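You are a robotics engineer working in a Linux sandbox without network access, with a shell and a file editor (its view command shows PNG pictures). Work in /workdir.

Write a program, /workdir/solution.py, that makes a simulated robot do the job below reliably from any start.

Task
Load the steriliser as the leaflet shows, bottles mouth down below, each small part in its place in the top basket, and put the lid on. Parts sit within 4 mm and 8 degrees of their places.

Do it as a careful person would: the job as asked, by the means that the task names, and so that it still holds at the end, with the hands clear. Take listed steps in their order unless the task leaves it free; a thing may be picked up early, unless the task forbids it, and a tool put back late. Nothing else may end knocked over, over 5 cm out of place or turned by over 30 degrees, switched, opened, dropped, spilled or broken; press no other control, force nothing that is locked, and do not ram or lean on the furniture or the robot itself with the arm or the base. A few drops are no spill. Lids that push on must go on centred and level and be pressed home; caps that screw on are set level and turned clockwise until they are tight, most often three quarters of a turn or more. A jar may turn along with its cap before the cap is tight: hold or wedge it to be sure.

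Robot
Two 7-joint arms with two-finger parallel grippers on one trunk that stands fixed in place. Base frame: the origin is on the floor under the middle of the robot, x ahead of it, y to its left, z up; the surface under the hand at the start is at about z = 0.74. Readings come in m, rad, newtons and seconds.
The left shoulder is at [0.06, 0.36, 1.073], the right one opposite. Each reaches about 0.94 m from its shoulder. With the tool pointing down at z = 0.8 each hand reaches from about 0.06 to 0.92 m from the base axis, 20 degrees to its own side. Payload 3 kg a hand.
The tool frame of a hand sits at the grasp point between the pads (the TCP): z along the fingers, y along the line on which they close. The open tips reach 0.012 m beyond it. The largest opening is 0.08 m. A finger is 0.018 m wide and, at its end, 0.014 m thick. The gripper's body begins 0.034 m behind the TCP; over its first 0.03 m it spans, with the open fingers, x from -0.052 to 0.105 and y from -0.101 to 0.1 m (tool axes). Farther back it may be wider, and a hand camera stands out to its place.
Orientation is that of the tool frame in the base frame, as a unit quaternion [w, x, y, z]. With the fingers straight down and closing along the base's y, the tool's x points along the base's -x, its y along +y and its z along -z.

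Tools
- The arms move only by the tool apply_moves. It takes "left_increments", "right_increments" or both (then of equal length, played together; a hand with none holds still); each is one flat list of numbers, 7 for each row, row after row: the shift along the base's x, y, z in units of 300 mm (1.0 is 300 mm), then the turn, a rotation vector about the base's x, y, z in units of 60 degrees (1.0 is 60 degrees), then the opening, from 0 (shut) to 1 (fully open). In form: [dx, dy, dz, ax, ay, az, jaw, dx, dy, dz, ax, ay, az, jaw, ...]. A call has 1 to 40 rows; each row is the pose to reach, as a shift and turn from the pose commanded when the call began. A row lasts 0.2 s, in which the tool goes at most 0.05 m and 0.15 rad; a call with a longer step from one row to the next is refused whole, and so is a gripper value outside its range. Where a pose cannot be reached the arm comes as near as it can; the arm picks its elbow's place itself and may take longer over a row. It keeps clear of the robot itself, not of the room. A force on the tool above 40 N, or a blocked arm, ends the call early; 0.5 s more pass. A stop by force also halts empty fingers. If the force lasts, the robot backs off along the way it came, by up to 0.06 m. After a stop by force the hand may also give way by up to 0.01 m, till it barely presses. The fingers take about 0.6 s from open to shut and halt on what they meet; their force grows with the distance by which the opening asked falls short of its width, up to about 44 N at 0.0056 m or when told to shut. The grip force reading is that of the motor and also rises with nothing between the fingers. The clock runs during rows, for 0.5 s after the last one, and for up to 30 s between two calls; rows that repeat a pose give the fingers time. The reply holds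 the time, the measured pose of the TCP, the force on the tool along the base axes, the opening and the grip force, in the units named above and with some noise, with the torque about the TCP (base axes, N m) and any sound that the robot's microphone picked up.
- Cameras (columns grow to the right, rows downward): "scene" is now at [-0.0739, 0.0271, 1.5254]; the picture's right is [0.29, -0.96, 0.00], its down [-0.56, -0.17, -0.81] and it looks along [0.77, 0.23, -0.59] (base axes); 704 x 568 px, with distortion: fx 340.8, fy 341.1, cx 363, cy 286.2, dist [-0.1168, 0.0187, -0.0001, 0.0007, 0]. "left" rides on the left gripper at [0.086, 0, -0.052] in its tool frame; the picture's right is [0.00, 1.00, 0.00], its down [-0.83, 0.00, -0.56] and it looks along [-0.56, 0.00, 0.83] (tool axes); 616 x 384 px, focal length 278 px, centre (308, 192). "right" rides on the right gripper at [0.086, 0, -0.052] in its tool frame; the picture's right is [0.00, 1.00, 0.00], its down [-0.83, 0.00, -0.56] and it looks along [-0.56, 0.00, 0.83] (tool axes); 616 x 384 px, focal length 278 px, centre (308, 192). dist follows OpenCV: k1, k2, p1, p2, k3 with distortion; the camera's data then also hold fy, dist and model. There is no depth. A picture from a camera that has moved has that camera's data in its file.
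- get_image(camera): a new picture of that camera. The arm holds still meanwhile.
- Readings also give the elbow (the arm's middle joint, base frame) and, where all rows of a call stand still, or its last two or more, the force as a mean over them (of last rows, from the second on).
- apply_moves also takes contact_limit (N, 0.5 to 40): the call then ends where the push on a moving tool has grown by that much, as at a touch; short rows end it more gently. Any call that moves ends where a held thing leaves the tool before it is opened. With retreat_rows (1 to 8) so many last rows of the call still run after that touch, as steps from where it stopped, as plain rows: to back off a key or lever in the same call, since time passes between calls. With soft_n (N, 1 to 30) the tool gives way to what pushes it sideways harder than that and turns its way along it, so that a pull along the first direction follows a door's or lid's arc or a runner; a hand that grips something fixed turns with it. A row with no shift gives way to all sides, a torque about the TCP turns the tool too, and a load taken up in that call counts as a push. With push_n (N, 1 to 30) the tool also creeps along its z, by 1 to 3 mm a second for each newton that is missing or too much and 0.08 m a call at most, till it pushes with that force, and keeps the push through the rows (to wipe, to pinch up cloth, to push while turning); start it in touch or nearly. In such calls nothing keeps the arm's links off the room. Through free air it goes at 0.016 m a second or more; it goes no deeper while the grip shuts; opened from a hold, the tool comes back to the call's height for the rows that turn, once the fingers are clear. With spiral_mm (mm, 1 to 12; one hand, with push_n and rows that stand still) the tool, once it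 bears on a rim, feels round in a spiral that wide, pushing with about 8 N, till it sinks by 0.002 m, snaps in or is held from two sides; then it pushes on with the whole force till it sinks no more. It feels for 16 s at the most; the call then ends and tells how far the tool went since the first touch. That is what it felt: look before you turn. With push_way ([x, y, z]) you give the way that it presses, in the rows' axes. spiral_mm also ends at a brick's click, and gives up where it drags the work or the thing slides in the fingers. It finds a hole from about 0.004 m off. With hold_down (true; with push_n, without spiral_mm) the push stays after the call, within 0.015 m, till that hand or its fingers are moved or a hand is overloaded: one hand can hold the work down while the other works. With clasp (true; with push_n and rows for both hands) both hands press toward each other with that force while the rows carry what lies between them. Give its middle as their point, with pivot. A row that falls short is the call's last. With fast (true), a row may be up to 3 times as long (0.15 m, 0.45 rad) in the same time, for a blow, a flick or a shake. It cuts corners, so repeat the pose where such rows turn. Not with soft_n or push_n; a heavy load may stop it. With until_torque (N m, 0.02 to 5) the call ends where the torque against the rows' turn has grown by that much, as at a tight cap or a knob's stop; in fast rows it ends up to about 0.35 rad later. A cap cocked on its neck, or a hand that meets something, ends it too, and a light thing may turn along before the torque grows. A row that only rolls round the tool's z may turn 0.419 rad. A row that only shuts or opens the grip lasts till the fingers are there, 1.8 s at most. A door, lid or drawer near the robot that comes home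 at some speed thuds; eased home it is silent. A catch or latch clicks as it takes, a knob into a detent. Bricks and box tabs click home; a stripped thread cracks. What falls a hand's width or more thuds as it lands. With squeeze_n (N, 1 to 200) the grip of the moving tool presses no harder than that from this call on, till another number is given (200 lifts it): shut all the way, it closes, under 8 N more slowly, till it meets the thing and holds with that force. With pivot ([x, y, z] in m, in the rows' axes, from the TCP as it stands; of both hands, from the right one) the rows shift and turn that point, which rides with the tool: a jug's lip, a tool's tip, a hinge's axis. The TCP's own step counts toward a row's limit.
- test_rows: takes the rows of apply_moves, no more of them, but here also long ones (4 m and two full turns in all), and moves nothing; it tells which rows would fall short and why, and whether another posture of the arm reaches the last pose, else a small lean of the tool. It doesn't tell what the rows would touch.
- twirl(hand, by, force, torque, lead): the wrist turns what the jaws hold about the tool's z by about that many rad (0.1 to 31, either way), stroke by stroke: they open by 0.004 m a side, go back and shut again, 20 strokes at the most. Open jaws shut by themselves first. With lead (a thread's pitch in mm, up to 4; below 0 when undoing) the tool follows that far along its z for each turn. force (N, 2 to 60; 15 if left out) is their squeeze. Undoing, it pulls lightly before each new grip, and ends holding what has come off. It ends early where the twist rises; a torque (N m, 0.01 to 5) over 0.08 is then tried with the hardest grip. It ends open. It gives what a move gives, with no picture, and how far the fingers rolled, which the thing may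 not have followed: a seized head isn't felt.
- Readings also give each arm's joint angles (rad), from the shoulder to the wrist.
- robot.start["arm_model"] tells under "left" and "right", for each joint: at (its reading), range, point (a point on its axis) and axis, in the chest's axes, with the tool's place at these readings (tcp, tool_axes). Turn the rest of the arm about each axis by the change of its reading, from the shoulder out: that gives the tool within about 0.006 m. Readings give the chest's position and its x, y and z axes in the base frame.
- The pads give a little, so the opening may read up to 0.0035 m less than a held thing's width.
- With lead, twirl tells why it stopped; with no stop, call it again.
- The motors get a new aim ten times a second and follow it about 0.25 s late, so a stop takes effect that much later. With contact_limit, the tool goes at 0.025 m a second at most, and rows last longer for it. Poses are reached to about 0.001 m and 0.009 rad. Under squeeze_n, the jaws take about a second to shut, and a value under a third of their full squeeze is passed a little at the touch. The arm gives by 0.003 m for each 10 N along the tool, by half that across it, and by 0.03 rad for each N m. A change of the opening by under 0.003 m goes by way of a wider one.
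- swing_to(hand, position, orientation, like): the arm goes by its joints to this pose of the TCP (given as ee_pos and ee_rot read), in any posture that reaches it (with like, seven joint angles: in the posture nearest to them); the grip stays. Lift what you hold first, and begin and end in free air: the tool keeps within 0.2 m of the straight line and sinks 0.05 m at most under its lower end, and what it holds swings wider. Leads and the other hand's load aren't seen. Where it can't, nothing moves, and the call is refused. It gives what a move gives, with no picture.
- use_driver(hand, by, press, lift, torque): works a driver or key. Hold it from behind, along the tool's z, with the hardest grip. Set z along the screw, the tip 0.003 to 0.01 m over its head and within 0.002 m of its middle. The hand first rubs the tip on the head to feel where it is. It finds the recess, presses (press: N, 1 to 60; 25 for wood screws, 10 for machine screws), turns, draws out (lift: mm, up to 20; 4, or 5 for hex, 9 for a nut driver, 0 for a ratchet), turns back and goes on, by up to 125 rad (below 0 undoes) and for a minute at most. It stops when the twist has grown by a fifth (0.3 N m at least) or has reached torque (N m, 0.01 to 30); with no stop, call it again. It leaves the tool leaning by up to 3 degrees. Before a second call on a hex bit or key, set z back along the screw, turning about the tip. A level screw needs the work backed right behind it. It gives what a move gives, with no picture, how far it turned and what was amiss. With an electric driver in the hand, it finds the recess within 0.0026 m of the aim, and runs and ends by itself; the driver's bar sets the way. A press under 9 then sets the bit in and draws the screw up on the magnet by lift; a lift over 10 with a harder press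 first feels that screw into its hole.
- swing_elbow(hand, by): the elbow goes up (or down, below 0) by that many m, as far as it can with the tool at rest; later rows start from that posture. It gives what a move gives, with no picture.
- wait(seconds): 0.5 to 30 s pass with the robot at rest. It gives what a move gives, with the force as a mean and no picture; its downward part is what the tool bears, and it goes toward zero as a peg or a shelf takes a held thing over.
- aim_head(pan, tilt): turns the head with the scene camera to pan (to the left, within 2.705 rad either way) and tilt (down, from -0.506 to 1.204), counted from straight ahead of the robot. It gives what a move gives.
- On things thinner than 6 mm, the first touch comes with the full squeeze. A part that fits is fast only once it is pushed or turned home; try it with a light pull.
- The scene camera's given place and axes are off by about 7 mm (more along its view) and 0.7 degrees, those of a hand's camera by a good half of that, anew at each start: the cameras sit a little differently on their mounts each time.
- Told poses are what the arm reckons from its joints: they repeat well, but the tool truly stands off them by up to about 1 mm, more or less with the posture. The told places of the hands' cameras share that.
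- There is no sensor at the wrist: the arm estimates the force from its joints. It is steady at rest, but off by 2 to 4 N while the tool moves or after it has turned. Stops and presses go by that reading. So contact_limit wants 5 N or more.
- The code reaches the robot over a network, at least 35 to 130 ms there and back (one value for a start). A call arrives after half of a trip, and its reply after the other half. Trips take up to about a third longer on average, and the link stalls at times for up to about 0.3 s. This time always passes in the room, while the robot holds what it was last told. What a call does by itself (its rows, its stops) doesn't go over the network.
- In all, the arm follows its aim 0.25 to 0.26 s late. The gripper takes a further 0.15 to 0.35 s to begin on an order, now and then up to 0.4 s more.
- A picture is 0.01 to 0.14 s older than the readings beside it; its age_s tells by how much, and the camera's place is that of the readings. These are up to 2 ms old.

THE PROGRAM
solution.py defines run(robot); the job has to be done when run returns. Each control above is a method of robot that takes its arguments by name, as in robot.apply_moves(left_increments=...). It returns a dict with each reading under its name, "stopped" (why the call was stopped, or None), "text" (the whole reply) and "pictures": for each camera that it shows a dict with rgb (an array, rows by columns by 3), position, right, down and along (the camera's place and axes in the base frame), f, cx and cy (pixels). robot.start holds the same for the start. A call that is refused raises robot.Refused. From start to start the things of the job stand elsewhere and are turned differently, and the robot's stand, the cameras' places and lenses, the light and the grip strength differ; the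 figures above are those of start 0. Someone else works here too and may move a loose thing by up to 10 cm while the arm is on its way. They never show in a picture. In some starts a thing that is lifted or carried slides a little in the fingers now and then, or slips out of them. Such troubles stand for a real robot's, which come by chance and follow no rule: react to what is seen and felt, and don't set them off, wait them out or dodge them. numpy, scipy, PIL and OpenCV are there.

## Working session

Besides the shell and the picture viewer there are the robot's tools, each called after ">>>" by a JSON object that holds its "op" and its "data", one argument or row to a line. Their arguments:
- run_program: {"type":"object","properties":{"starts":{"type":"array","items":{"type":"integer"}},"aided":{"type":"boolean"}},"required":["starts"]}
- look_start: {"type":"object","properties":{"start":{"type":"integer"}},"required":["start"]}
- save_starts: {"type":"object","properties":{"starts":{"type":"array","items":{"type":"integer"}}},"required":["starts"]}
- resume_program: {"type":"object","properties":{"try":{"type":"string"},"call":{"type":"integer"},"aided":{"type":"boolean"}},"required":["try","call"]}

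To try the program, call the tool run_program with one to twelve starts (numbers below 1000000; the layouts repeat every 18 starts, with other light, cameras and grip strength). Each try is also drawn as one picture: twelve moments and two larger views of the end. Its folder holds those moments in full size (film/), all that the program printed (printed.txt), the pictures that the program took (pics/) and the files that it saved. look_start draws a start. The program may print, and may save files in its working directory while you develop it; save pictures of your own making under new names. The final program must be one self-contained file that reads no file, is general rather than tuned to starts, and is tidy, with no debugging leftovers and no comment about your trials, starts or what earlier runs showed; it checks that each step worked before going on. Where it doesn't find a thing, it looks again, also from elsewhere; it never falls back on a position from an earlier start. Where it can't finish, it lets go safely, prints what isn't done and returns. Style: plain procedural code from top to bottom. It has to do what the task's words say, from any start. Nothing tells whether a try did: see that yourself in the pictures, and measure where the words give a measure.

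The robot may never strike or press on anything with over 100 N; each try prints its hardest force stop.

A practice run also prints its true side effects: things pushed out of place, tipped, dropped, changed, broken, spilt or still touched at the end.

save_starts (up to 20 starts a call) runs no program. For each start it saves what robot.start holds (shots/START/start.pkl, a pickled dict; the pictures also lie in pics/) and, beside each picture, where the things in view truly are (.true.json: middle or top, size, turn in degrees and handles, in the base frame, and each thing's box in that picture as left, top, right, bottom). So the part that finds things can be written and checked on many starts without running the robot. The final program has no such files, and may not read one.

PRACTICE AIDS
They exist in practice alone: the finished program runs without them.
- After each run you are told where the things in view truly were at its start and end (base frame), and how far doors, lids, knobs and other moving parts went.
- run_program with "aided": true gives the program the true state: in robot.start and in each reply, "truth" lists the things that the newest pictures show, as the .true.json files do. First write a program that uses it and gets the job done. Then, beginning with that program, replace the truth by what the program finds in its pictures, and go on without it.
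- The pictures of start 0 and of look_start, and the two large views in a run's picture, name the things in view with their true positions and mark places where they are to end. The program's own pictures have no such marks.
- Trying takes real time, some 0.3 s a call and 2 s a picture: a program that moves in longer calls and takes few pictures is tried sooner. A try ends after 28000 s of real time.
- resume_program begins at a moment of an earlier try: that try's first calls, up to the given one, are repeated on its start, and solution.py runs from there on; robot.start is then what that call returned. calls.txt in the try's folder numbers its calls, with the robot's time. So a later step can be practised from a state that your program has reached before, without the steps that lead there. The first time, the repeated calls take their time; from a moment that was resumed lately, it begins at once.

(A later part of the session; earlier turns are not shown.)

```bash
cd /workdir && ls && wc -l src/*.py && cat build.sh && cat src/a_shapes.py src/b_hand.py
```

```text
build.sh
dev
pics
runs
shots
solution.py
src
start0
  220 src/a_shapes.py
   75 src/b_hand.py
  278 src/c_vision.py
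  228 src/d_motion.py
  180 src/e_find.py
  233 src/f_plan.py
  218 src/g_job.py
   70 src/z_dev.py
 1502 total
#!/bin/bash
cd /workdir/src
if [ "$1" = final ]; then cat [a-y]_*.py > ../solution.py; else cat [a-z]_*.py > ../solution.py; fi
python3 -c "import ast;ast.parse(open('/workdir/solution.py').read())" && wc -l ../solution.py
"""Loads the steriliser in the leaflet's order: bottles, basket, rings, teats, soothers, hoods, lid.

Lengths are in millimetres and angles in degrees. A hand's pose is (x, y, z, yaw, tilt): its fingers always close
along a level line, and the tilt leans the hand about that line. Things are found by fitting their known shapes
to the pictures of the hand cameras.
"""
from itertools import product
from types import SimpleNamespace

import cv2
import numpy as np
from scipy.spatial.transform import Rotation

TABLE = 740.0
UP = np.array([0.0, 0.0, 1.0])


class Upset(Exception):
    """A step went wrong, but may work after a new look."""


class GiveUp(Exception):
    """The job cannot be finished; the message says why."""


# ---------------------------------------------------------------------------------------------------- shapes

def turn(axes, angles):
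    return Rotation.from_euler(axes, angles, degrees=True).as_matrix()


def unit(vectors):
    return vectors / np.maximum(np.linalg.norm(vectors, axis=-1, keepdims=True), 1e-9)


def wrap(angle, period=360):
    return (angle + period / 2) % period - period / 2


def mirrored(u, v):
    return sorted({(a * u, b * v) for a in (-1, 1) for b in (-1, 1)})


def circuit(core, radius, spacing):
    """Points round the rectangle with half sides `core`, and the outward direction at each."""
    corners = np.array([(1, 1), (-1, 1), (-1, -1), (1, -1)]) * core
    spine, angles = [], []
    for quarter, (a, b) in enumerate(zip(corners, np.roll(corners, -1, 0))):
        arc, side = int(1.6 * radius / spacing) + 3, int(np.linalg.norm(b - a) / spacing)
        spine += [a] * arc + list(np.linspace(a, b, side, endpoint=False))
        angles += list(quarter + np.arange(arc) / arc) + [quarter + 1] * side
    angles = np.array(angles) * np.pi / 2
    return np.array(spine), np.c_[np.cos(angles), np.sin(angles)]


def solid(colour, profile, at=(0, 0), core=(0, 0), creases=()):
    """A closed profile of (radius, height) corners swept round a point, or round the rectangle `core`.

    `creases` numbers the corners that show as an edge even where both of their sides are in view.
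    """
    corners, core = np.array(profile, float), np.array(core, float)
    pieces = [np.linspace(a, b, int(np.linalg.norm(b - a) / 2.5) + 1, endpoint=False)
              for a, b in zip(corners, np.roll(corners, -1, 0))]
    nodes = np.concatenate(pieces)
    step = np.roll(nodes, -1, 0) - nodes
    normal = unit(step[:, ::-1] * (1, -1))
    convex = ((np.roll(normal, 1, 0) * step).sum(1) < -1e-6) & (nodes[:, 0] > 0)
    crease = np.isin(np.arange(len(nodes)), np.cumsum([0] + [len(piece) for piece in pieces])[list(creases)])
    radius = corners[:, 0].max()
    low, high = np.r_[at - core - radius, corners[:, 1].min()], np.r_[at + core + radius, corners[:, 1].max()]

    section = np.zeros((int(4 * (high[2] - low[2])) + 2, int(4 * radius) + 3), np.uint8)
    cv2.fillPoly(section, [np.round(4 * (corners - (0, low[2]))).astype(np.int32)], 1)

    spine, out = circuit(core, radius, 2)
    hoops = [np.c_[at + spine + r * out, np.full(len(out), z)] for r, z in nodes if r > 0]
    flat = np.mgrid[-core[0]:core[0] + 1:2, -core[1]:core[1] + 1:2].reshape(2, -1).T + at
    faces = [np.c_[flat, np.full(len(flat), z)] for r, z in corners if r == 0]

    spine, out = circuit(core, radius, 3)
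    return SimpleNamespace(colour=colour, at=np.array(at), core=core, nodes=nodes, step=step, normal=normal,
                           convex=convex, crease=crease, spine=spine + at, out=out, low=low, high=high,
                           section=section > 0, skin=np.concatenate(hoops + faces))


def pegs(colour, profile, places, creases=()):
    return [solid(colour, profile, at, creases=creases) for at in places]


TRAY = (118, 73)
SHAPES = {
    'mat': [solid('blue', [(0, 0), (12, 0), (14, 3), (13.5, 9.5), (0, 4)], core=(135.5, 150)),
            *pegs(None, [(0, 4), (10.6, 4), (10.6, 26), (5, 46), (0, 46)], [(u, 128) for u in (-108, -36, 36, 108)]),
            *pegs(None, [(8, 4), (10, 4), (10, 31), (8, 31)], [(-108, -128), (-36, -128)])],
    'leaflet': [solid('white', [(0, -3), (1, -3), (1, 0), (0, 0)], at=(0, 148), core=(209, 148))],
    'base': [solid('white', [(0, 0), (20.5, 0), (22, 2), (22, 150.5), (22, 156), (19, 156), (19, 150.5), (19, 45.5),
                             (0, 45.5)], core=TRAY, creases=[3, 6]),
             *pegs('green', [(0, 45.5), (11.6, 45.5), (11.6, 67), (5.5, 90), (0, 90)], mirrored(72, 40))],
    'basket': [solid('green', [(0, 0), (15, 0), (18, 5.5), (22, 5.5), (22, 30), (19, 30), (19, 7), (15, 3.6),
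                               (0, 3.6)], core=TRAY, creases=[4, 5]),
               solid('white', [(0, 3.6), (9, 3.6), (9, 48), (10.65, 48), (10.65, 54), (0, 54)]),
               *pegs('white', [(0, 3.6), (16.3, 3.6), (16.3, 11), (11.5, 17.8), (0, 17.8)], mirrored(104, 56), [3]),
               *pegs('tan', [(0, 3.6), (6.5, 3.6), (6.5, 8.8), (3.9, 13.8), (0, 13.8)], mirrored(52, 56)),
               *pegs('tan', [(0, 3.6), (10.3, 3.6), (10.3, 17.8), (8.4, 29.5), (0, 29.5)],
                     mirrored(52, 0) + mirrored(0, 56), [3]),
               *pegs('pink', [(8.2, 3.6), (9.7, 3.6), (9.7, 31), (8.2, 31)], mirrored(104, 0))],
    'lid': [solid('white', [(19, 5.4), (22, 5.4), (22, 9.5), (19, 9.5)], core=TRAY),
            solid('clear', [(0, 0), (18, 0), (20, 36), (17, 39.5), (0, 39.5)], core=TRAY),
            solid('green', [(0, 39.5), (15.7, 39.5), (15, 48), (15, 56), (17.2, 58.5), (17.2, 62.8), (0, 62.8)])],
    'bottle': [solid('white', [(0, 0), (16.4, 0), (17, 15), (22.5, 27), (24, 33), (24, 97), (22.8, 99.2), (20.5, 100),
                               (0, 100)], creases=[6]),
               solid('orange', [(0, 34), (24.1, 34), (24.1, 46), (0, 46)], creases=[2])],
    'ring': [solid('orange', [(17, 0), (20.9, 0), (21, 11.2), (18.6, 12), (18.6, 19.2), (17.8, 20.2), (11.6, 20.2),
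                              (11.6, 16.5), (17, 16.5)], creases=[6])],
    'teat': [solid('tan', [(0, 0), (14.8, 0), (15.8, 1.2), (15.6, 2.8), (11.6, 2.8), (11.4, 13.7), (8.1, 19), (5.4, 23),
                           (5.1, 28), (5.7, 33), (4.2, 36.8), (0, 38.2)])],
    'soother': [solid('pink', [(0, 26), (17.1, 26), (17.8, 27), (17.8, 29), (17, 30), (8.4, 30), (8.3, 40.4),
                               (6.4, 41.7), (0, 41.8)]),
                solid('tan', [(0, 0.7), (3.6, 2.3), (6, 6), (6.2, 10), (4.5, 16), (4.5, 26), (0, 26)])],
    'hood': [solid('white', [(0, 0), (20.65, 0), (20, 20), (17.7, 32), (15.6, 38), (12.6, 41), (0, 42.5)])],
}
PARTS = {'bottle': 4, 'ring': 4, 'teat': 4, 'soother': 2, 'hood': 4}    # the round things, and how many there are
SKINS = {kind: np.concatenate([s.skin for s in solids]) for kind, solids in SHAPES.items()}
HEIGHTS = {kind: points[:, 2].max() for kind, points in SKINS.items()}


def new_thing(kind, pos, rot, lost=False):
    """`pos` is its foot, `on` what it was put on, `hand` the hand that holds it; a `lost` thing has to be looked for."""
    return SimpleNamespace(kind=kind, pos=np.array(pos, float), rot=rot, on=None, hand=None, lost=lost)


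def heading(thing):
    return np.degrees(np.arctan2(thing.rot[1, 0], thing.rot[0, 0]))


def lean(thing):
    return np.degrees(np.arccos(np.clip(thing.rot[2, 2], -1, 1)))


def middle(thing):
    return thing.pos + HEIGHTS[thing.kind] / 2 * thing.rot[:, 2]


def skin(thing):
    return thing.pos + SKINS[thing.kind] @ thing.rot.T


def pierced(shape, starts, ways, nearest):
    """Which rays, counted from `nearest` along their way, pass through the solid."""
    safe = np.where(abs(ways) < 1e-6, 1e-6, ways)
    a, b = (shape.low - starts) / safe, (shape.high - starts) / safe
    enter, leave = np.maximum(np.minimum(a, b).max(1), nearest), np.maximum(a, b).min(1)
    hit = enter < leave
    if hit.any():
        along = np.linspace(enter[hit], leave[hit], int((leave - enter)[hit].max() / 2) + 3)
        points = starts[hit] + along[..., None] * ways[hit]
        radius = np.linalg.norm(np.maximum(abs(points[..., :2] - shape.at) - shape.core, 0), axis=-1)
        row = np.clip(4 * (points[..., 2] - shape.low[2]), 0, shape.section.shape[0] - 1).astype(int)
        column = np.minimum(4 * radius, shape.section.shape[1] - 1).astype(int)
        hit[hit] = shape.section[row, column].any(0)
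    return hit


def solid_edges(shape, eye):
    """Points of the solid that show as edges from `eye`, their directions, and the surface normals there."""
    nodes, step, normal, spine, out = shape.nodes, shape.step, shape.normal, shape.spine, shape.out

    def swept(planar, outward):
        return np.c_[planar[:, :1] * outward, planar[:, 1]]

    radial = ((eye[:2] - spine) * out).sum(1)
    facing = normal[:, :1] * (radial - nodes[:, :1]) + normal[:, 1:] * (eye[2] - nodes[:, 1:])
    front, front_before = facing > 0, np.roll(facing > 0, 1, 0)

    j, k = np.nonzero((front != front_before) & shape.convex[:, None] | front & front_before & shape.crease[:, None])
    rims = (np.c_[spine[k], np.zeros(len(k))] + swept(nodes[j], out[k]),
            np.c_[-out[k, 1], out[k, 0], np.zeros(len(k))], swept(normal[j] + normal[j - 1], out[k]))

    j, k = np.nonzero((front != np.roll(front, 1, 1)) & (normal[:, :1] > 0.05))
    share = (facing[j, k] / (facing[j, k] - facing[j, k - 1]))[:, None]
    between = unit(out[k] * (1 - share) + out[k - 1] * share)
    flanks = (np.c_[spine[k], np.zeros(len(k))] + swept(nodes[j] + step[j] / 2, between),
              swept(step[j], between), swept(normal[j], between))
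    return [np.concatenate(pair) for pair in zip(rims, flanks)]


def hidden(points, eye, things):
    """Which points lie behind an opaque solid, as seen from `eye`."""
    ways, behind = unit(eye - points), np.zeros(len(points), bool)
    for thing in things:
        starts, local_ways = (points - thing.pos) @ thing.rot, ways @ thing.rot
        for shape in SHAPES[thing.kind]:
            if shape.colour != 'clear':
                behind |= pierced(shape, starts, local_ways, 2.0)
    return behind


def outline(thing, eye, others=()):
    """A table, in the thing's frame, of those of its edge points that can be seen from `eye` past the others.

    `across` is square to the edge and to the line of sight; `border` marks where it leaves the solid's colour.
    """
    local_eye = (eye - thing.pos) @ thing.rot
    tables = []
    for shape in SHAPES[thing.kind]:
        if shape.colour in (None, 'clear'):
            continue
        points, directions, normals = solid_edges(shape, local_eye)
        sight = unit(local_eye - points)
        across = unit(np.cross(directions, sight))
        across *= np.sign((across * normals).sum(1, keepdims=True))
        table = np.zeros(len(points), [('point', float, 3), ('across', float, 3), ('normal', float, 3),
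                                       ('border', bool), ('colour', 'U6')])
        table['point'], table['across'], table['normal'], table['colour'] = points, across, unit(normals), shape.colour
        table['border'] = ~pierced(shape, points + 1.2 * across, sight, -np.inf)
        tables.append(table)
    table = np.concatenate(tables)
    lifted = table['point'] + 0.3 * table['normal'] + 0.6 * table['across']
    return table[~hidden(thing.pos + lifted @ thing.rot.T, eye, [thing, *others])]


# -------------------------------------------------------------------------------------------------- the hands

SHOULDERS = {'left': np.array([60.0, 360, 1073]), 'right': np.array([60.0, -360, 1073])}
YAW_RANGE = {'left': (-195, 100), 'right': (-100, 195)}    # counted from the line between shoulder and hand
UPPER_ARM, FOREARM = 327.0, 393.0
USUAL_JOINTS = [0, -0.2, 0, 2.3, 0, 1.05, 0]
WIDEST = 80.0
CAMERA, SIGHT = np.array([86, 0, -52]), np.array([-0.64, 0, 0.77])    # in the tool's frame; a sight past the fingers


def tool_axes(poses):
    poses = np.asarray(poses, float)
    return turn('yz', poses[..., [4, 3]]) * (-1, 1, -1)


def hexahedron(bottom, top):
    """The corners of a block that runs between two (x0, x1, y0, y1, z) rectangles."""
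    return np.array([[[(x, y, face[4]) for y in face[2:4]] for x in face[:2]] for face in (bottom, top)], float)


def surface(block, spacing):
    """Points on the faces of a block."""
    for axis in range(3):
        a, b = block.take(0, axis), block.take(1, axis)
        block = np.linspace(a, b, int(np.linalg.norm(b - a, axis=-1).max() / spacing) + 2, axis=axis)
    inner = np.zeros(block.shape[:3], bool)
    inner[1:-1, 1:-1, 1:-1] = True
    return block[~inner]


def fingers(opening):
    tip = hexahedron((-9, 9, 0, 14, 11.5), (-9, 9, 0, 14, -6))
    link = hexahedron((-9, 9, 7, 14, -6), (-10.5, 10.5, 16, 27, -28))
    return [(block + (0, opening / 2, 0)) * (1, side, 1) for block in (tip, link) for side in (-1, 1)]


# Palm, the box behind it, camera, camera arm and wrist, each a few millimetres larger than it is.
HAND_BODY = np.concatenate([
    surface(hexahedron((-22, 22, -106, 106, -31), (-33, 33, -106, 106, -115)), 7),
    surface(hexahedron((-56, -25, -20, 20, -41), (-56, -25, -20, 20, -85)), 7),
    surface(hexahedron((72, 98, -19, 19, -45), (90, 116, -19, 19, -75)), 7),
    surface(hexahedron((60, 100, -10, 10, -66), (25, 60, -10, 10, -100)), 7),
    [(50 * np.cos(a), 50 * np.sin(a), z) for a in np.arange(20) * np.pi / 10 for z in range(-295, -100, 20)]])


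def hand_points(opening):
    return np.concatenate([HAND_BODY] + [surface(block, 5) for block in fingers(opening)])


def wrists(hand, poses):
    """Where the wrist joint is for each pose."""
    along = tool_axes(poses)[..., 2]
    flange = poses[:, :3] - 207 * along
    back = SHOULDERS[hand] - flange
    return flange + 88 * unit(back - along * (back * along).sum(1, keepdims=True))


def strain(hand, poses):
    """How far the wrist is inside the arm's reach; below zero where a pose cannot be taken."""
    arm = wrists(hand, poses) - SHOULDERS[hand]
    yaw = poses[:, 3] - np.degrees(np.arctan2(poses[:, 1] - SHOULDERS[hand][1], poses[:, 0] - SHOULDERS[hand][0]))
    length = np.linalg.norm(arm, axis=1)
    return np.min([UPPER_ARM + FOREARM - 12 - length, length - 280,
                   yaw - YAW_RANGE[hand][0], YAW_RANGE[hand][1] - yaw], axis=0)


def wrist_bend(hand, poses):
    """The sine of the angle by which the hand droops from the forearm. The joints wind up where it nears zero."""
    arm = wrists(hand, poses) - SHOULDERS[hand]
    length, along = np.linalg.norm(arm, axis=1), tool_axes(poses)[..., 2]
    corner = np.arccos(np.clip((FOREARM ** 2 + length ** 2 - UPPER_ARM ** 2) / (2 * FOREARM * length), -1, 1))
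    pitch = np.arcsin(arm[:, 2] / length) - corner - np.radians(12)
    return np.sin(pitch) * (along[:, :2] * unit(arm[:, :2])).sum(1) - np.cos(pitch) * along[:, 2]
```

```bash
cd /workdir && cat src/c_vision.py src/d_motion.py
```

```text
# ----------------------------------------------------------------------------------------------------- vision

# Each colour is a stretch in the plane (log red/green, log blue/green), from pale to deep.
COLOURS = {'white': ((0, 0), (-0.04, 0.03)), 'green': ((-0.2, -0.09), (-0.55, -0.24)),
           'blue': ((-0.3, 0.25), (-0.95, 0.52)), 'pink': ((0.28, 0.11), (0.7, 0.28)),
           'orange': ((0.42, -0.35), (0.58, -1.0)), 'tan': ((0.16, -0.25), (0.26, -0.6))}

# How freely a fit may shift (x, y, z) and turn (x, y, z) a thing.
ON_TABLE = np.array([20, 20, 0, 0, 0, 10.0])
STANDING = np.array([10, 10, 0.7, 0.3, 0.3, 5.0])
LOOSE = np.array([10, 10, 4, 8, 8, 8.0])
IN_FINGERS = np.array([6, 0.8, 6, 2, 10, 2.0])
MOUNT_ERROR = np.array([4, 4, 4, 0.5, 0.5, 0.5])

SEEN, SURE = 0.48, 0.68    # evidence from which a thing counts as seen, and from which no better fit is sought


def chroma(rgb):
    logs = np.log(rgb + 6)
    return logs[..., [0, 2]] - logs[..., 1:2]


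def colour_cast(rgb):
    """The tint that the camera and the light give to grey things."""
    tints = chroma(cv2.blur(rgb.astype(np.float32), (5, 5)))[rgb.min(2) > 70]
    cast = np.zeros(2)
    for radius in (0.2, 0.15, 0.1):
        cast = np.median(tints[np.linalg.norm(tints - cast, axis=1) < radius], axis=0)
    return cast


def edge_directions(smooth):
    """For each pixel a complex number: twice the angle of the edge through it, and up to 1 long if it is distinct."""
    slope = cv2.Sobel(smooth, -1, 1, 0) + 1j * cv2.Sobel(smooth, -1, 0, 1)
    square = (slope ** 2).sum(2)
    real, imaginary, power = (cv2.GaussianBlur(layer.astype(np.float32), (0, 0), 0.8)
                              for layer in (square.real, square.imag, (abs(slope) ** 2).sum(2)))
    return (real + 1j * imaginary) / (power + 3 * np.quantile(power, 0.25))


def new_picture(job, hand, shot, tool, opening):
    smooth = cv2.GaussianBlur(shot['rgb'].astype(np.float32), (0, 0), 0.7)
    tints = (chroma(smooth) - job.cast[hand]).astype(np.float32)
    mismatch = {}
    for colour, ends in COLOURS.items():
        pale, deep = np.array(ends, np.float32)
        share = np.clip((tints - pale) @ (deep - pale) / ((deep - pale) ** 2).sum(), 0, 1)
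        mismatch[colour] = np.linalg.norm(tints - pale - share[..., None] * (deep - pale), axis=-1)
    axes = Rotation.from_matrix(np.array([shot['right'], shot['down'], shot['along']]).T).as_matrix()
    return SimpleNamespace(hand=hand, smooth=smooth, light=np.log(smooth.mean(2) + 6), mismatch=mismatch,
                           grain=edge_directions(smooth), told=(1000 * np.array(shot['position']), axes),
                           f=shot['f'], centre=np.array([shot['cx'], shot['cy']]), tool=tool, opening=opening)


def aim(job, picture):
    """Sets the picture's viewpoint by the camera's true mount, and marks what the fingers leave free."""
    (position, axes), mount = picture.told, job.mount[picture.hand]
    picture.eye = position + axes @ mount[:3]
    picture.axes = axes @ Rotation.from_rotvec(mount[3:], degrees=True).as_matrix()
    free = np.zeros(picture.smooth.shape[:2], np.uint8)
    free[3:-3, 3:-3] = 1
    for block in fingers(picture.opening):
        corners = project(picture, picture.tool[0] + block.reshape(-1, 3) @ picture.tool[1].T)
        hull = cv2.convexHull(corners.astype(np.int32))
        cv2.fillConvexPoly(free, hull, 0)
        cv2.polylines(free, [hull], True, 0, 7)
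    picture.free = free > 0
    return picture


def project(picture, points):
    seen = (points - picture.eye) @ picture.axes
    return picture.f * seen[..., :2] / np.maximum(seen[..., 2:], 1) + picture.centre


def pixel(image, spots):
    columns = np.clip(spots[..., 0] + 0.5, 0, image.shape[1] - 1).astype(np.int32)
    rows = np.clip(spots[..., 1] + 0.5, 0, image.shape[0] - 1).astype(np.int32)
    return image[rows, columns]


def contrast(picture, colour, inner, outer):
    """From 0 to 1: how clearly the inner spots have the colour and the outer spots do not."""
    inside, outside = pixel(picture.mismatch[colour], inner), pixel(picture.mismatch[colour], outer)
    shading = np.minimum(abs(pixel(picture.light, inner) - pixel(picture.light, outer)) / 0.25, 0.6)
    return np.exp(-(inside / 0.25) ** 2) * np.clip((outside - inside) / 0.1 + shading, 0, 1)


def visible_edges(job, thing, picture):
    edges = outline(thing, picture.eye, [other for other in job.things if other is not thing and not other.lost])
    return edges[pixel(picture.free, project(picture, thing.pos + edges['point'] @ thing.rot.T))]


def match(thing, pictures, edges, shifts, blur):
    """For each shift of the thing, from 0 to 1: how well the colours along its outline agree with the pictures."""
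    totals, counts = {}, {}
    for picture, table in zip(pictures, edges):
        for colour in np.unique(table['colour'][table['border']]):
            rows = table[table['border'] & (table['colour'] == colour)]
            rows = rows[::len(rows) // 60 + 1]
            points = thing.pos + rows['point'] @ thing.rot.T + shifts[:, None]
            across = blur * rows['across'] @ thing.rot.T
            inner, outer = project(picture, points - across), project(picture, points + across)
            seen = pixel(picture.free, outer) & pixel(picture.free, inner)
            totals[colour] = totals.get(colour, 0) + (seen * contrast(picture, colour, inner, outer)).sum(1)
            counts[colour] = counts.get(colour, 0) + seen.sum(1)
    weights = {colour: np.minimum(count, 15) for colour, count in counts.items()}
    score = sum(weights[colour] * totals[colour] / (counts[colour] + 4) for colour in counts)
    return score / (sum(weights.values()) + 1e-6) + np.zeros(len(shifts))


def alignment(thing, pictures, edges, shifts):
    """For each shift of the thing, up to 1: how much of its outline lies along edges of the pictures."""
    total, count = np.zeros(len(shifts)), 4
    for picture, table in zip(pictures, edges):
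        rows = table[::len(table) // 150 + 1]
        points = thing.pos + rows['point'] @ thing.rot.T
        normals = unit(project(picture, points + rows['across'] @ thing.rot.T) - project(picture, points)) @ (1, -1j)
        spots = project(picture, points + shifts[:, None])
        seen = pixel(picture.free, spots)
        total += (seen * (pixel(picture.grain, spots) * normals ** 2).real).sum(1)
        count += seen.sum(1)
    return total / count


def evidence(job, thing, pictures):
    """Up to 1: how well the thing shows, by its edges and its colours, where it is believed to be."""
    edges, tints = [visible_edges(job, thing, picture) for picture in pictures], [0]
    for picture, table in zip(pictures, edges):
        for colour in COLOURS:
            rows = table[table['border'] & (table['colour'] == colour)]
            inner = project(picture, thing.pos + (rows['point'] - 1.5 * rows['across']) @ thing.rot.T)
            tints += list(np.exp(-(pixel(picture.mismatch[colour], inner) / 0.25) ** 2))
    return alignment(thing, pictures, edges, np.zeros((1, 3)))[0] * min(np.mean(tints) / 0.55, 1)


def in_view(job, thing, pictures):
    enough = 70 if thing.kind in PARTS else 250
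    return sum(len(visible_edges(job, thing, picture)) for picture in pictures) > enough


def grid(half, step, axes=((1, 0, 0), (0, 1, 0))):
    ticks = step * np.arange(-(half // step), half // step + 1)
    return np.array(list(product(ticks, ticks)), float) @ np.array(axes, float)


def best_shifts(starts, pictures, shifts, blur):
    """Each starting pose at the shift where it suits the pictures best, as (score, thing), the best first."""
    found = []
    for start in starts:
        edges = [outline(start, picture.eye) for picture in pictures]
        scores = match(start, pictures, edges, shifts, blur)
        if blur < 4:
            scores = (scores + alignment(start, pictures, edges, shifts)) / 2
        found.append((scores.max(), new_thing(start.kind, start.pos + shifts[scores.argmax()], start.rot)))
    return sorted(found, key=lambda pair: -pair[0])


def edge_offsets(picture, edges, spots, normals, reach):
    """How many pixels along its normal the picture's edge lies from each spot; NaN where there is none."""
    ticks = np.arange(-reach - 1, reach + 1.01, 0.25)
    line = spots[:, None] + normals[:, None] * ticks[:, None]
    sideways = normals[:, None, ::-1] * (1, -1)
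    profile = sum(cv2.remap(picture.smooth, (line + side * sideways).astype(np.float32), None, cv2.INTER_LINEAR)
                  for side in (-1, 0, 1)) / 3
    change = profile[:, 4:] - profile[:, :-4]
    strength = np.linalg.norm(change - 0.5 * change.mean(-1, keepdims=True), axis=-1)
    before, here, after, ticks, line = strength[:, :-2], strength[:, 1:-1], strength[:, 2:], ticks[3:-3], line[:, 3:-3]
    merit = np.sqrt(here) * (here >= before) * (here > after) * (here > 3) * np.exp(-0.5 * (ticks / reach) ** 2)
    for colour in np.unique(edges['colour'][edges['border']]):
        rows = edges['border'] & (edges['colour'] == colour)
        gap = 1.5 * normals[rows, None]
        merit[rows] *= 0.4 + contrast(picture, colour, line[rows] - gap, line[rows] + gap)
    best = np.arange(len(spots)), merit.argmax(1)
    fraction = (before[best] - after[best]) / np.minimum(before[best] - 2 * here[best] + after[best], -1e-6) / 8
    return np.where(merit[best] > 0, ticks[best[1]] + fraction, np.nan)


def edge_equations(thing, picture, edges, reach):
    """The measured edge points, their offsets, the offsets' change for a shift of the point, and their noise."""
    points = thing.pos + edges['point'] @ thing.rot.T
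    spots = project(picture, points)
    normals = unit(project(picture, points + 0.1 * edges['across'] @ thing.rot.T) - spots)
    offsets = edge_offsets(picture, edges, spots, normals, reach)
    scale = picture.f / ((points - picture.eye) @ picture.axes[:, 2])
    slopes = np.c_[normals, -(normals * (spots - picture.centre)).sum(1) / picture.f] @ picture.axes.T * scale[:, None]
    found = np.isfinite(offsets)
    return points[found], offsets[found], slopes[found], np.hypot(0.3, 0.25 * scale[found])


def twist_slopes(points, slopes, pivot, axes):
    return np.c_[slopes @ axes, np.radians(np.cross(points - pivot, slopes)) @ axes]


def fit(job, things, pictures, freedom, reaches=(4, 2.5, 2), frame=None, calibrate=False):
    """Moves the things, and with `calibrate` the camera's mount, until their edges lie on those of the pictures.

    `frame` is the pivot and the axes that `freedom` refers to; by default each thing's foot and the room's axes.
    """
    hand = pictures[0].hand
    edges = [[visible_edges(job, thing, picture) for picture in pictures] for thing in things]
    starts = [(thing.pos, thing.rot, *(frame or (thing.pos, np.eye(3)))) for thing in things]
    give = np.r_[np.tile(freedom, len(things)), MOUNT_ERROR * calibrate]
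    mount, state = job.mount[hand], np.zeros(len(give))
    for reach in reaches:
        blocks = []
        for (n, thing), (m, picture) in product(enumerate(things), enumerate(pictures)):
            if len(edges[n][m]):
                points, offsets, slopes, noise = edge_equations(thing, picture, edges[n][m], reach)
                block = np.zeros((len(points), len(give)))
                block[:, 6 * n:6 * n + 6] = twist_slopes(points, slopes, *starts[n][2:])
                block[:, -6:] = -twist_slopes(points, slopes, picture.eye, picture.axes)
                blocks.append((block * give, offsets, noise, 1 / (noise * np.sqrt(1 + len(points) / 40))))
        if not blocks:
            return
        matrix, offsets, noise, trust = (np.concatenate(column) for column in zip(*blocks))
        step = np.zeros(len(give))
        for width in (reach / 2, reach / 4, reach / 5, reach / 6):
            weights = trust ** 2 / (1 + ((offsets - matrix @ step) / np.hypot(width, noise)) ** 2) ** 2
            step = np.linalg.solve(matrix.T * weights @ matrix + np.eye(len(give)), matrix.T @ (weights * offsets) - state)
        state += step
        changes = (state * give).reshape(-1, 6)
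        for thing, change, (pos, rot, pivot, axes) in zip(things, changes, starts):
            spin = axes @ change[3:]
            if thing.kind in PARTS:
                spin -= rot[:, 2] * (spin @ rot[:, 2])
            spin = Rotation.from_rotvec(spin, degrees=True).as_matrix()
            relocate(job, thing, pivot + spin @ (pos - pivot) + axes @ change[:3], spin @ rot)
        if calibrate:
            job.mount[hand] = mount + changes[-1]
            for picture in pictures:
                aim(job, picture)


def relocate(job, thing, pos, rot):
    """Changes where the thing is believed to be, along with all that rests on it."""
    spin = rot @ thing.rot.T
    for other in job.things:
        if other.on is thing:
            relocate(job, other, pos + spin @ (other.pos - thing.pos), spin @ other.rot)
    thing.pos, thing.rot = pos, rot


def fit_best(job, thing, guesses, pictures, freedom, reaches, frame=None):
    """Fits the thing from each guess and leaves it at the best of the fits, whose evidence it returns."""
    fits = []
    for guess in guesses:
        relocate(job, thing, guess.pos, guess.rot)
        fit(job, [thing], pictures, freedom, reaches, frame)
        fits.append((evidence(job, thing, pictures), thing.pos, thing.rot))
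    score, pos, rot = max(fits, key=lambda found: found[0])
    relocate(job, thing, pos, rot)
    return score


def track(job, thing, pictures, freedom):
    """Refits a thing near where it is believed to be, standing or in the fingers. Tells whether it shows there."""
    before = new_thing(thing.kind, thing.pos, thing.rot)
    frame = job.tool[thing.hand] if thing.hand else None
    score = fit_best(job, thing, [before], pictures, freedom, (4, 2.5, 2), frame)
    if score < SURE:
        nearest, starts, shifts = (thing.pos, thing.rot), [before], grid(14, 2)
        if frame:
            pivot, axes = frame
            spins = Rotation.from_rotvec(np.arange(-24, 25, 4)[:, None] * axes[:, 1], degrees=True).as_matrix()
            starts = [new_thing(thing.kind, pivot + spin @ (before.pos - pivot), spin @ before.rot) for spin in spins]
            shifts = grid(12, 1.5, axes.T[::2])
        guesses = [guess for _, guess in best_shifts(starts, pictures, shifts, 2)[:3]] + [before]
        farther = fit_best(job, thing, guesses, pictures, freedom, (7, 4, 2.5, 2), frame)
        if farther > score + 0.05:
            score = farther
        else:
            relocate(job, thing, *nearest)
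    if score < SEEN:
        relocate(job, thing, before.pos, before.rot)
    return score >= SEEN


# ---------------------------------------------------------------------------------------------------- clearance

MAP_CORNER, MAP_SIZE, CELL = np.array([100.0, -900.0]), (520, 900), 2.0
WALL_X = 1035
SILL_X, SILL_Z = 800, 1085    # the window sill overhangs the table behind the steriliser and to its left


def disc(radius):
    return cv2.getStructuringElement(cv2.MORPH_ELLIPSE, (2 * round(radius / CELL) + 1,) * 2)


def relief(things):
    """The height of these things over each cell of the table."""
    heights = np.full(MAP_SIZE, TABLE, np.float32)
    for thing in things:
        points = skin(thing)
        np.maximum.at(heights, cells(points), points[:, 2].astype(np.float32))
    return heights


def height_map(job, margin, target=None):
    """The height of whatever stands within `margin` of each cell. The thing to be picked gets no margin."""
    heights = relief(thing for thing in job.things if thing.hand is None and thing is not target)
    return np.maximum(cv2.dilate(heights, disc(margin)), relief([target] if target else []))


def cells(points):
    return tuple(np.clip((points[..., i] - MAP_CORNER[i]) / CELL, 0, MAP_SIZE[i] - 1).astype(np.int32) for i in (0, 1))


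def in_room(hand, poses, points):
    """Where these points of the tool, and the underside of the wrist joint, are at each pose."""
    placed = poses[:, None, :3] + points @ tool_axes(poses).transpose(0, 2, 1)
    return np.concatenate([placed, wrists(hand, poses)[:, None] + grid(40, 20) - 62 * UP], axis=1)


def gaps(hand, poses, points, heights):
    """How far the tool could sink from each pose before it touched something."""
    placed = in_room(hand, poses, points)
    return (placed[..., 2] - heights[cells(placed)]).min(1)


def attainable(job, hand, poses):
    """Which poses the arm can take without meeting the wall or the window sill."""
    placed = in_room(hand, poses, HAND_BODY[::3])
    x, y, z = placed.transpose(2, 0, 1)
    blocked = (x > WALL_X) | (x > SILL_X) & (z > SILL_Z) & (y > job.sill_end)
    return (strain(hand, poses) >= 0) & ~blocked.any(1)


def load_points(job, hand):
    """Points of the thing in this hand, in the tool's frame."""
    if job.held[hand] is None:
        return np.zeros((0, 3))
    thing, pos, rot = job.held[hand]
    points = SKINS[thing.kind]
    return pos + points[np.unique(np.round(points / 7), axis=0, return_index=True)[1]] @ rot.T


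def subdivide(corners, length, angle):
    """Poses along the straight legs between the corners, at most `length` and `angle` apart."""
    legs = [corners[:1]]
    for a, b in zip(corners, corners[1:]):
        count = int(max(np.linalg.norm(b[:3] - a[:3]) / length, np.linalg.norm(b[3:5] - a[3:5]) / angle)) + 1
        legs.append(np.linspace(a, b, count + 1)[1:])
    return np.concatenate(legs)


def taut(heights):
    """The indices at which a string drawn over these heights rests on them."""
    rests = []
    for i, z in enumerate(heights):
        while len(rests) > 1 and ((heights[rests[-1]] - heights[rests[-2]]) * (i - rests[-2])
                                  <= (z - heights[rests[-2]]) * (rests[-1] - rests[-2])):
            rests.pop()
        rests.append(i)
    return rests


def route(job, hand, goal, opening):
    """Poses that lead up, over whatever is in the way, and down to the goal; None if there is no such way."""
    start = job.pose[hand]
    points = np.concatenate([hand_points(opening), hand_points(job.width[hand]), load_points(job, hand)])
    for margin in (14, 4):
        heights = height_map(job, margin)
        for x in (np.inf, 720, 600, 480):
            corners = np.array([start, start, goal, goal])
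            corners[1:3, 0] = np.minimum(corners[1:3, 0], x)
            path = subdivide(corners, 8, 3)
            needed = path[:, 2] - gaps(hand, path, points, heights) + 4 + margin
            needed[[0, -1]] = np.maximum(needed[[0, -1]], (start[2], goal[2]))
            rests = taut(needed)
            path[:, 2] = np.interp(np.arange(len(path)), rests, needed[rests])
            if attainable(job, hand, path[1:]).all():
                return np.concatenate([path, [goal]])
    return None


# ------------------------------------------------------------------------------------------------------- moving

PARKED = {'left': np.array([500.0, 450, 1070, 0, 5]), 'right': np.array([500.0, -400, 1070, 0, 5])}


def take_readings(job, reply):
    for hand in SHOULDERS:
        axes = Rotation.from_quat(np.roll(reply[hand + '_ee_rot'], -1)).as_matrix()
        job.tool[hand] = pos, axes = 1000 * np.array(reply[hand + '_ee_pos']), axes
        job.width[hand], job.joints[hand] = 1000 * reply[hand + '_grip_width'], reply[hand + '_joint angles']
        if job.held[hand] is not None:
            thing, offset, rot = job.held[hand]
            relocate(job, thing, pos + axes @ offset, axes @ rot)


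def adopt_reading(job, hand):
    """Takes the measured pose for the commanded one, as the robot does after a stop."""
    job.commanded[hand] = pos, axes = job.tool[hand]
    yaw = np.degrees(np.arctan2(-axes[0, 1], axes[1, 1]))
    yaw = job.pose[hand][3] + wrap(yaw - job.pose[hand][3])
    job.pose[hand] = np.r_[pos, yaw, np.degrees(np.arctan2(axes[2, 0], -axes[2, 2]))]


def thinned(path):
    """As few of the poses as keep to the path's corners and to the longest step of a row."""
    keep = [0]
    for i in range(2, len(path)):
        step, chord = path[i] - path[keep[-1]], np.linspace(path[keep[-1]], path[i], i - keep[-1] + 1)
        bend = np.linalg.norm(np.cross(path[keep[-1]:i, :3] - chord[0, :3], unit(step[:3])), axis=1).max()
        if np.linalg.norm(step[:3]) > 44 or np.linalg.norm(step[3:5]) > 7.5 or bend > 2:
            keep.append(i - 1)
    return path[keep + [-1]]


def move(job, hand, poses, opening=None, **options):
    """Runs the hand through the poses and sets its opening from the second on. Tells whether it got to the end."""
    poses = np.array(poses, float)
    first = subdivide(np.array([job.pose[hand], poses[0]]), 35, 6)[1:]
    rest = thinned(subdivide(poses, 15, 3))[1:] if len(poses) > 1 else poses[:0]
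    path = np.concatenate([first, poses[:1], rest, poses[-1:]])
    jaws = np.full(len(path), job.jaw[hand])
    if opening is not None:
        jaws[len(first):] = np.clip(opening, 0, WIDEST)
    while len(path):
        count = min(40, 1 + int((np.cumsum(np.linalg.norm(np.diff(path[:, 3:], axis=0), axis=1)) < 160).sum()))
        part, axes = path[:count], tool_axes(path[:count])
        pos, rot = job.commanded[hand]
        rows = np.c_[(part[:, :3] - pos) / 300, Rotation.from_matrix(axes @ rot.T).as_rotvec(degrees=True) / 60,
                     jaws[:count] / WIDEST]
        reply = job.robot.apply_moves(**{hand + '_increments': rows.ravel().tolist()}, **options)
        take_readings(job, reply)
        job.jaw[hand] = jaws[count - 1]
        short = np.linalg.norm(job.tool[hand][0] - part[-1, :3]) > 6 or abs(job.tool[hand][1] - axes[-1]).max() > 0.05
        if reply['stopped'] or short:
            job.pose[hand] = part[np.linalg.norm(part[:, :3] - job.tool[hand][0], axis=1).argmin()]
            adopt_reading(job, hand)
            return False
        job.pose[hand], job.commanded[hand] = part[-1], (part[-1, :3], axes[-1])
        path, jaws = path[count:], jaws[count:]
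    return True


def set_jaws(job, hand, opening, **options):
    job.jaw[hand] = float(np.clip(opening, 0, WIDEST))
    rows = [0, 0, 0, 0, 0, 0, job.jaw[hand] / WIDEST] * 2
    reply = job.robot.apply_moves(**{hand + '_increments': rows}, **options)
    take_readings(job, reply)
    if reply['stopped']:
        adopt_reading(job, hand)


def unwind(job, hand):
    """If the arm's joints have wound up, takes it into free air and swings it back to its usual posture."""
    joints = job.joints[hand]
    if max(abs(joints[0]), abs(joints[2])) < 1.5 and abs(joints[4]) < 2 and joints[5] > -0.2:
        return
    path = route(job, hand, PARKED[hand], job.width[hand])
    if path is not None:
        move(job, hand, path)
    orientation = np.roll(Rotation.from_matrix(tool_axes(PARKED[hand])).as_quat(), 1)
    take_readings(job, job.robot.swing_to(hand=hand, position=(PARKED[hand][:3] / 1000).tolist(),
                                          orientation=orientation.tolist(), like=USUAL_JOINTS))
    job.pose[hand] = PARKED[hand]
    adopt_reading(job, hand)


def travel(job, hand, goal, opening):
    """Takes the empty hand to the goal, and tells whether it got there."""
    unwind(job, hand)
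    path = route(job, hand, goal, opening)
    return path is not None and move(job, hand, path, opening)


def raised(pose, height):
    return pose + (0, 0, height, 0, 0)


def photograph(job, hand):
    shot = job.robot.get_image(camera=hand)['pictures'][hand]
    return aim(job, new_picture(job, hand, shot, job.tool[hand], job.width[hand]))


def park(job, hand):
    if np.linalg.norm(job.pose[hand] - PARKED[hand]) > 20:
        travel(job, hand, PARKED[hand], WIDEST)


def make_room(job, hand):
    park(job, 'left' if hand == 'right' else 'right')


def view(job, hand, target, yaw):
    """A picture of the target from above, with the empty hand at about this yaw; None if it cannot get there."""
    changes = np.array(list(product((0, -20, 20, -45, 45), (0, 12, -12, -24, 24), (0, -40, 40, 80))), float)
    yaws, tilts, distances = (changes[np.argsort(abs(changes) @ (1, 1.5, 0.3), kind='stable')] + (yaw, 6, 320)).T
    poses = np.c_[np.zeros((len(yaws), 3)), yaws, tilts]
    poses[:, :3] = target - distances[:, None] * (tool_axes(poses) @ SIGHT) - tool_axes(poses) @ CAMERA
    free = attainable(job, hand, poses) & (gaps(hand, poses, hand_points(WIDEST), height_map(job, 50)) > 30)
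    for pose in poses[free & (poses[:, 2] > 960) & (wrist_bend(hand, poses) > 0.3)][:3]:
        if travel(job, hand, pose, WIDEST):
            return photograph(job, hand)
    return None


def views(job, hand, plan):
    """The pictures of those (target, yaw) pairs that the hand can get to."""
    make_room(job, hand)
    pictures = [view(job, hand, target, yaw) for target, yaw in plan]
    return [picture for picture in pictures if picture is not None]
```

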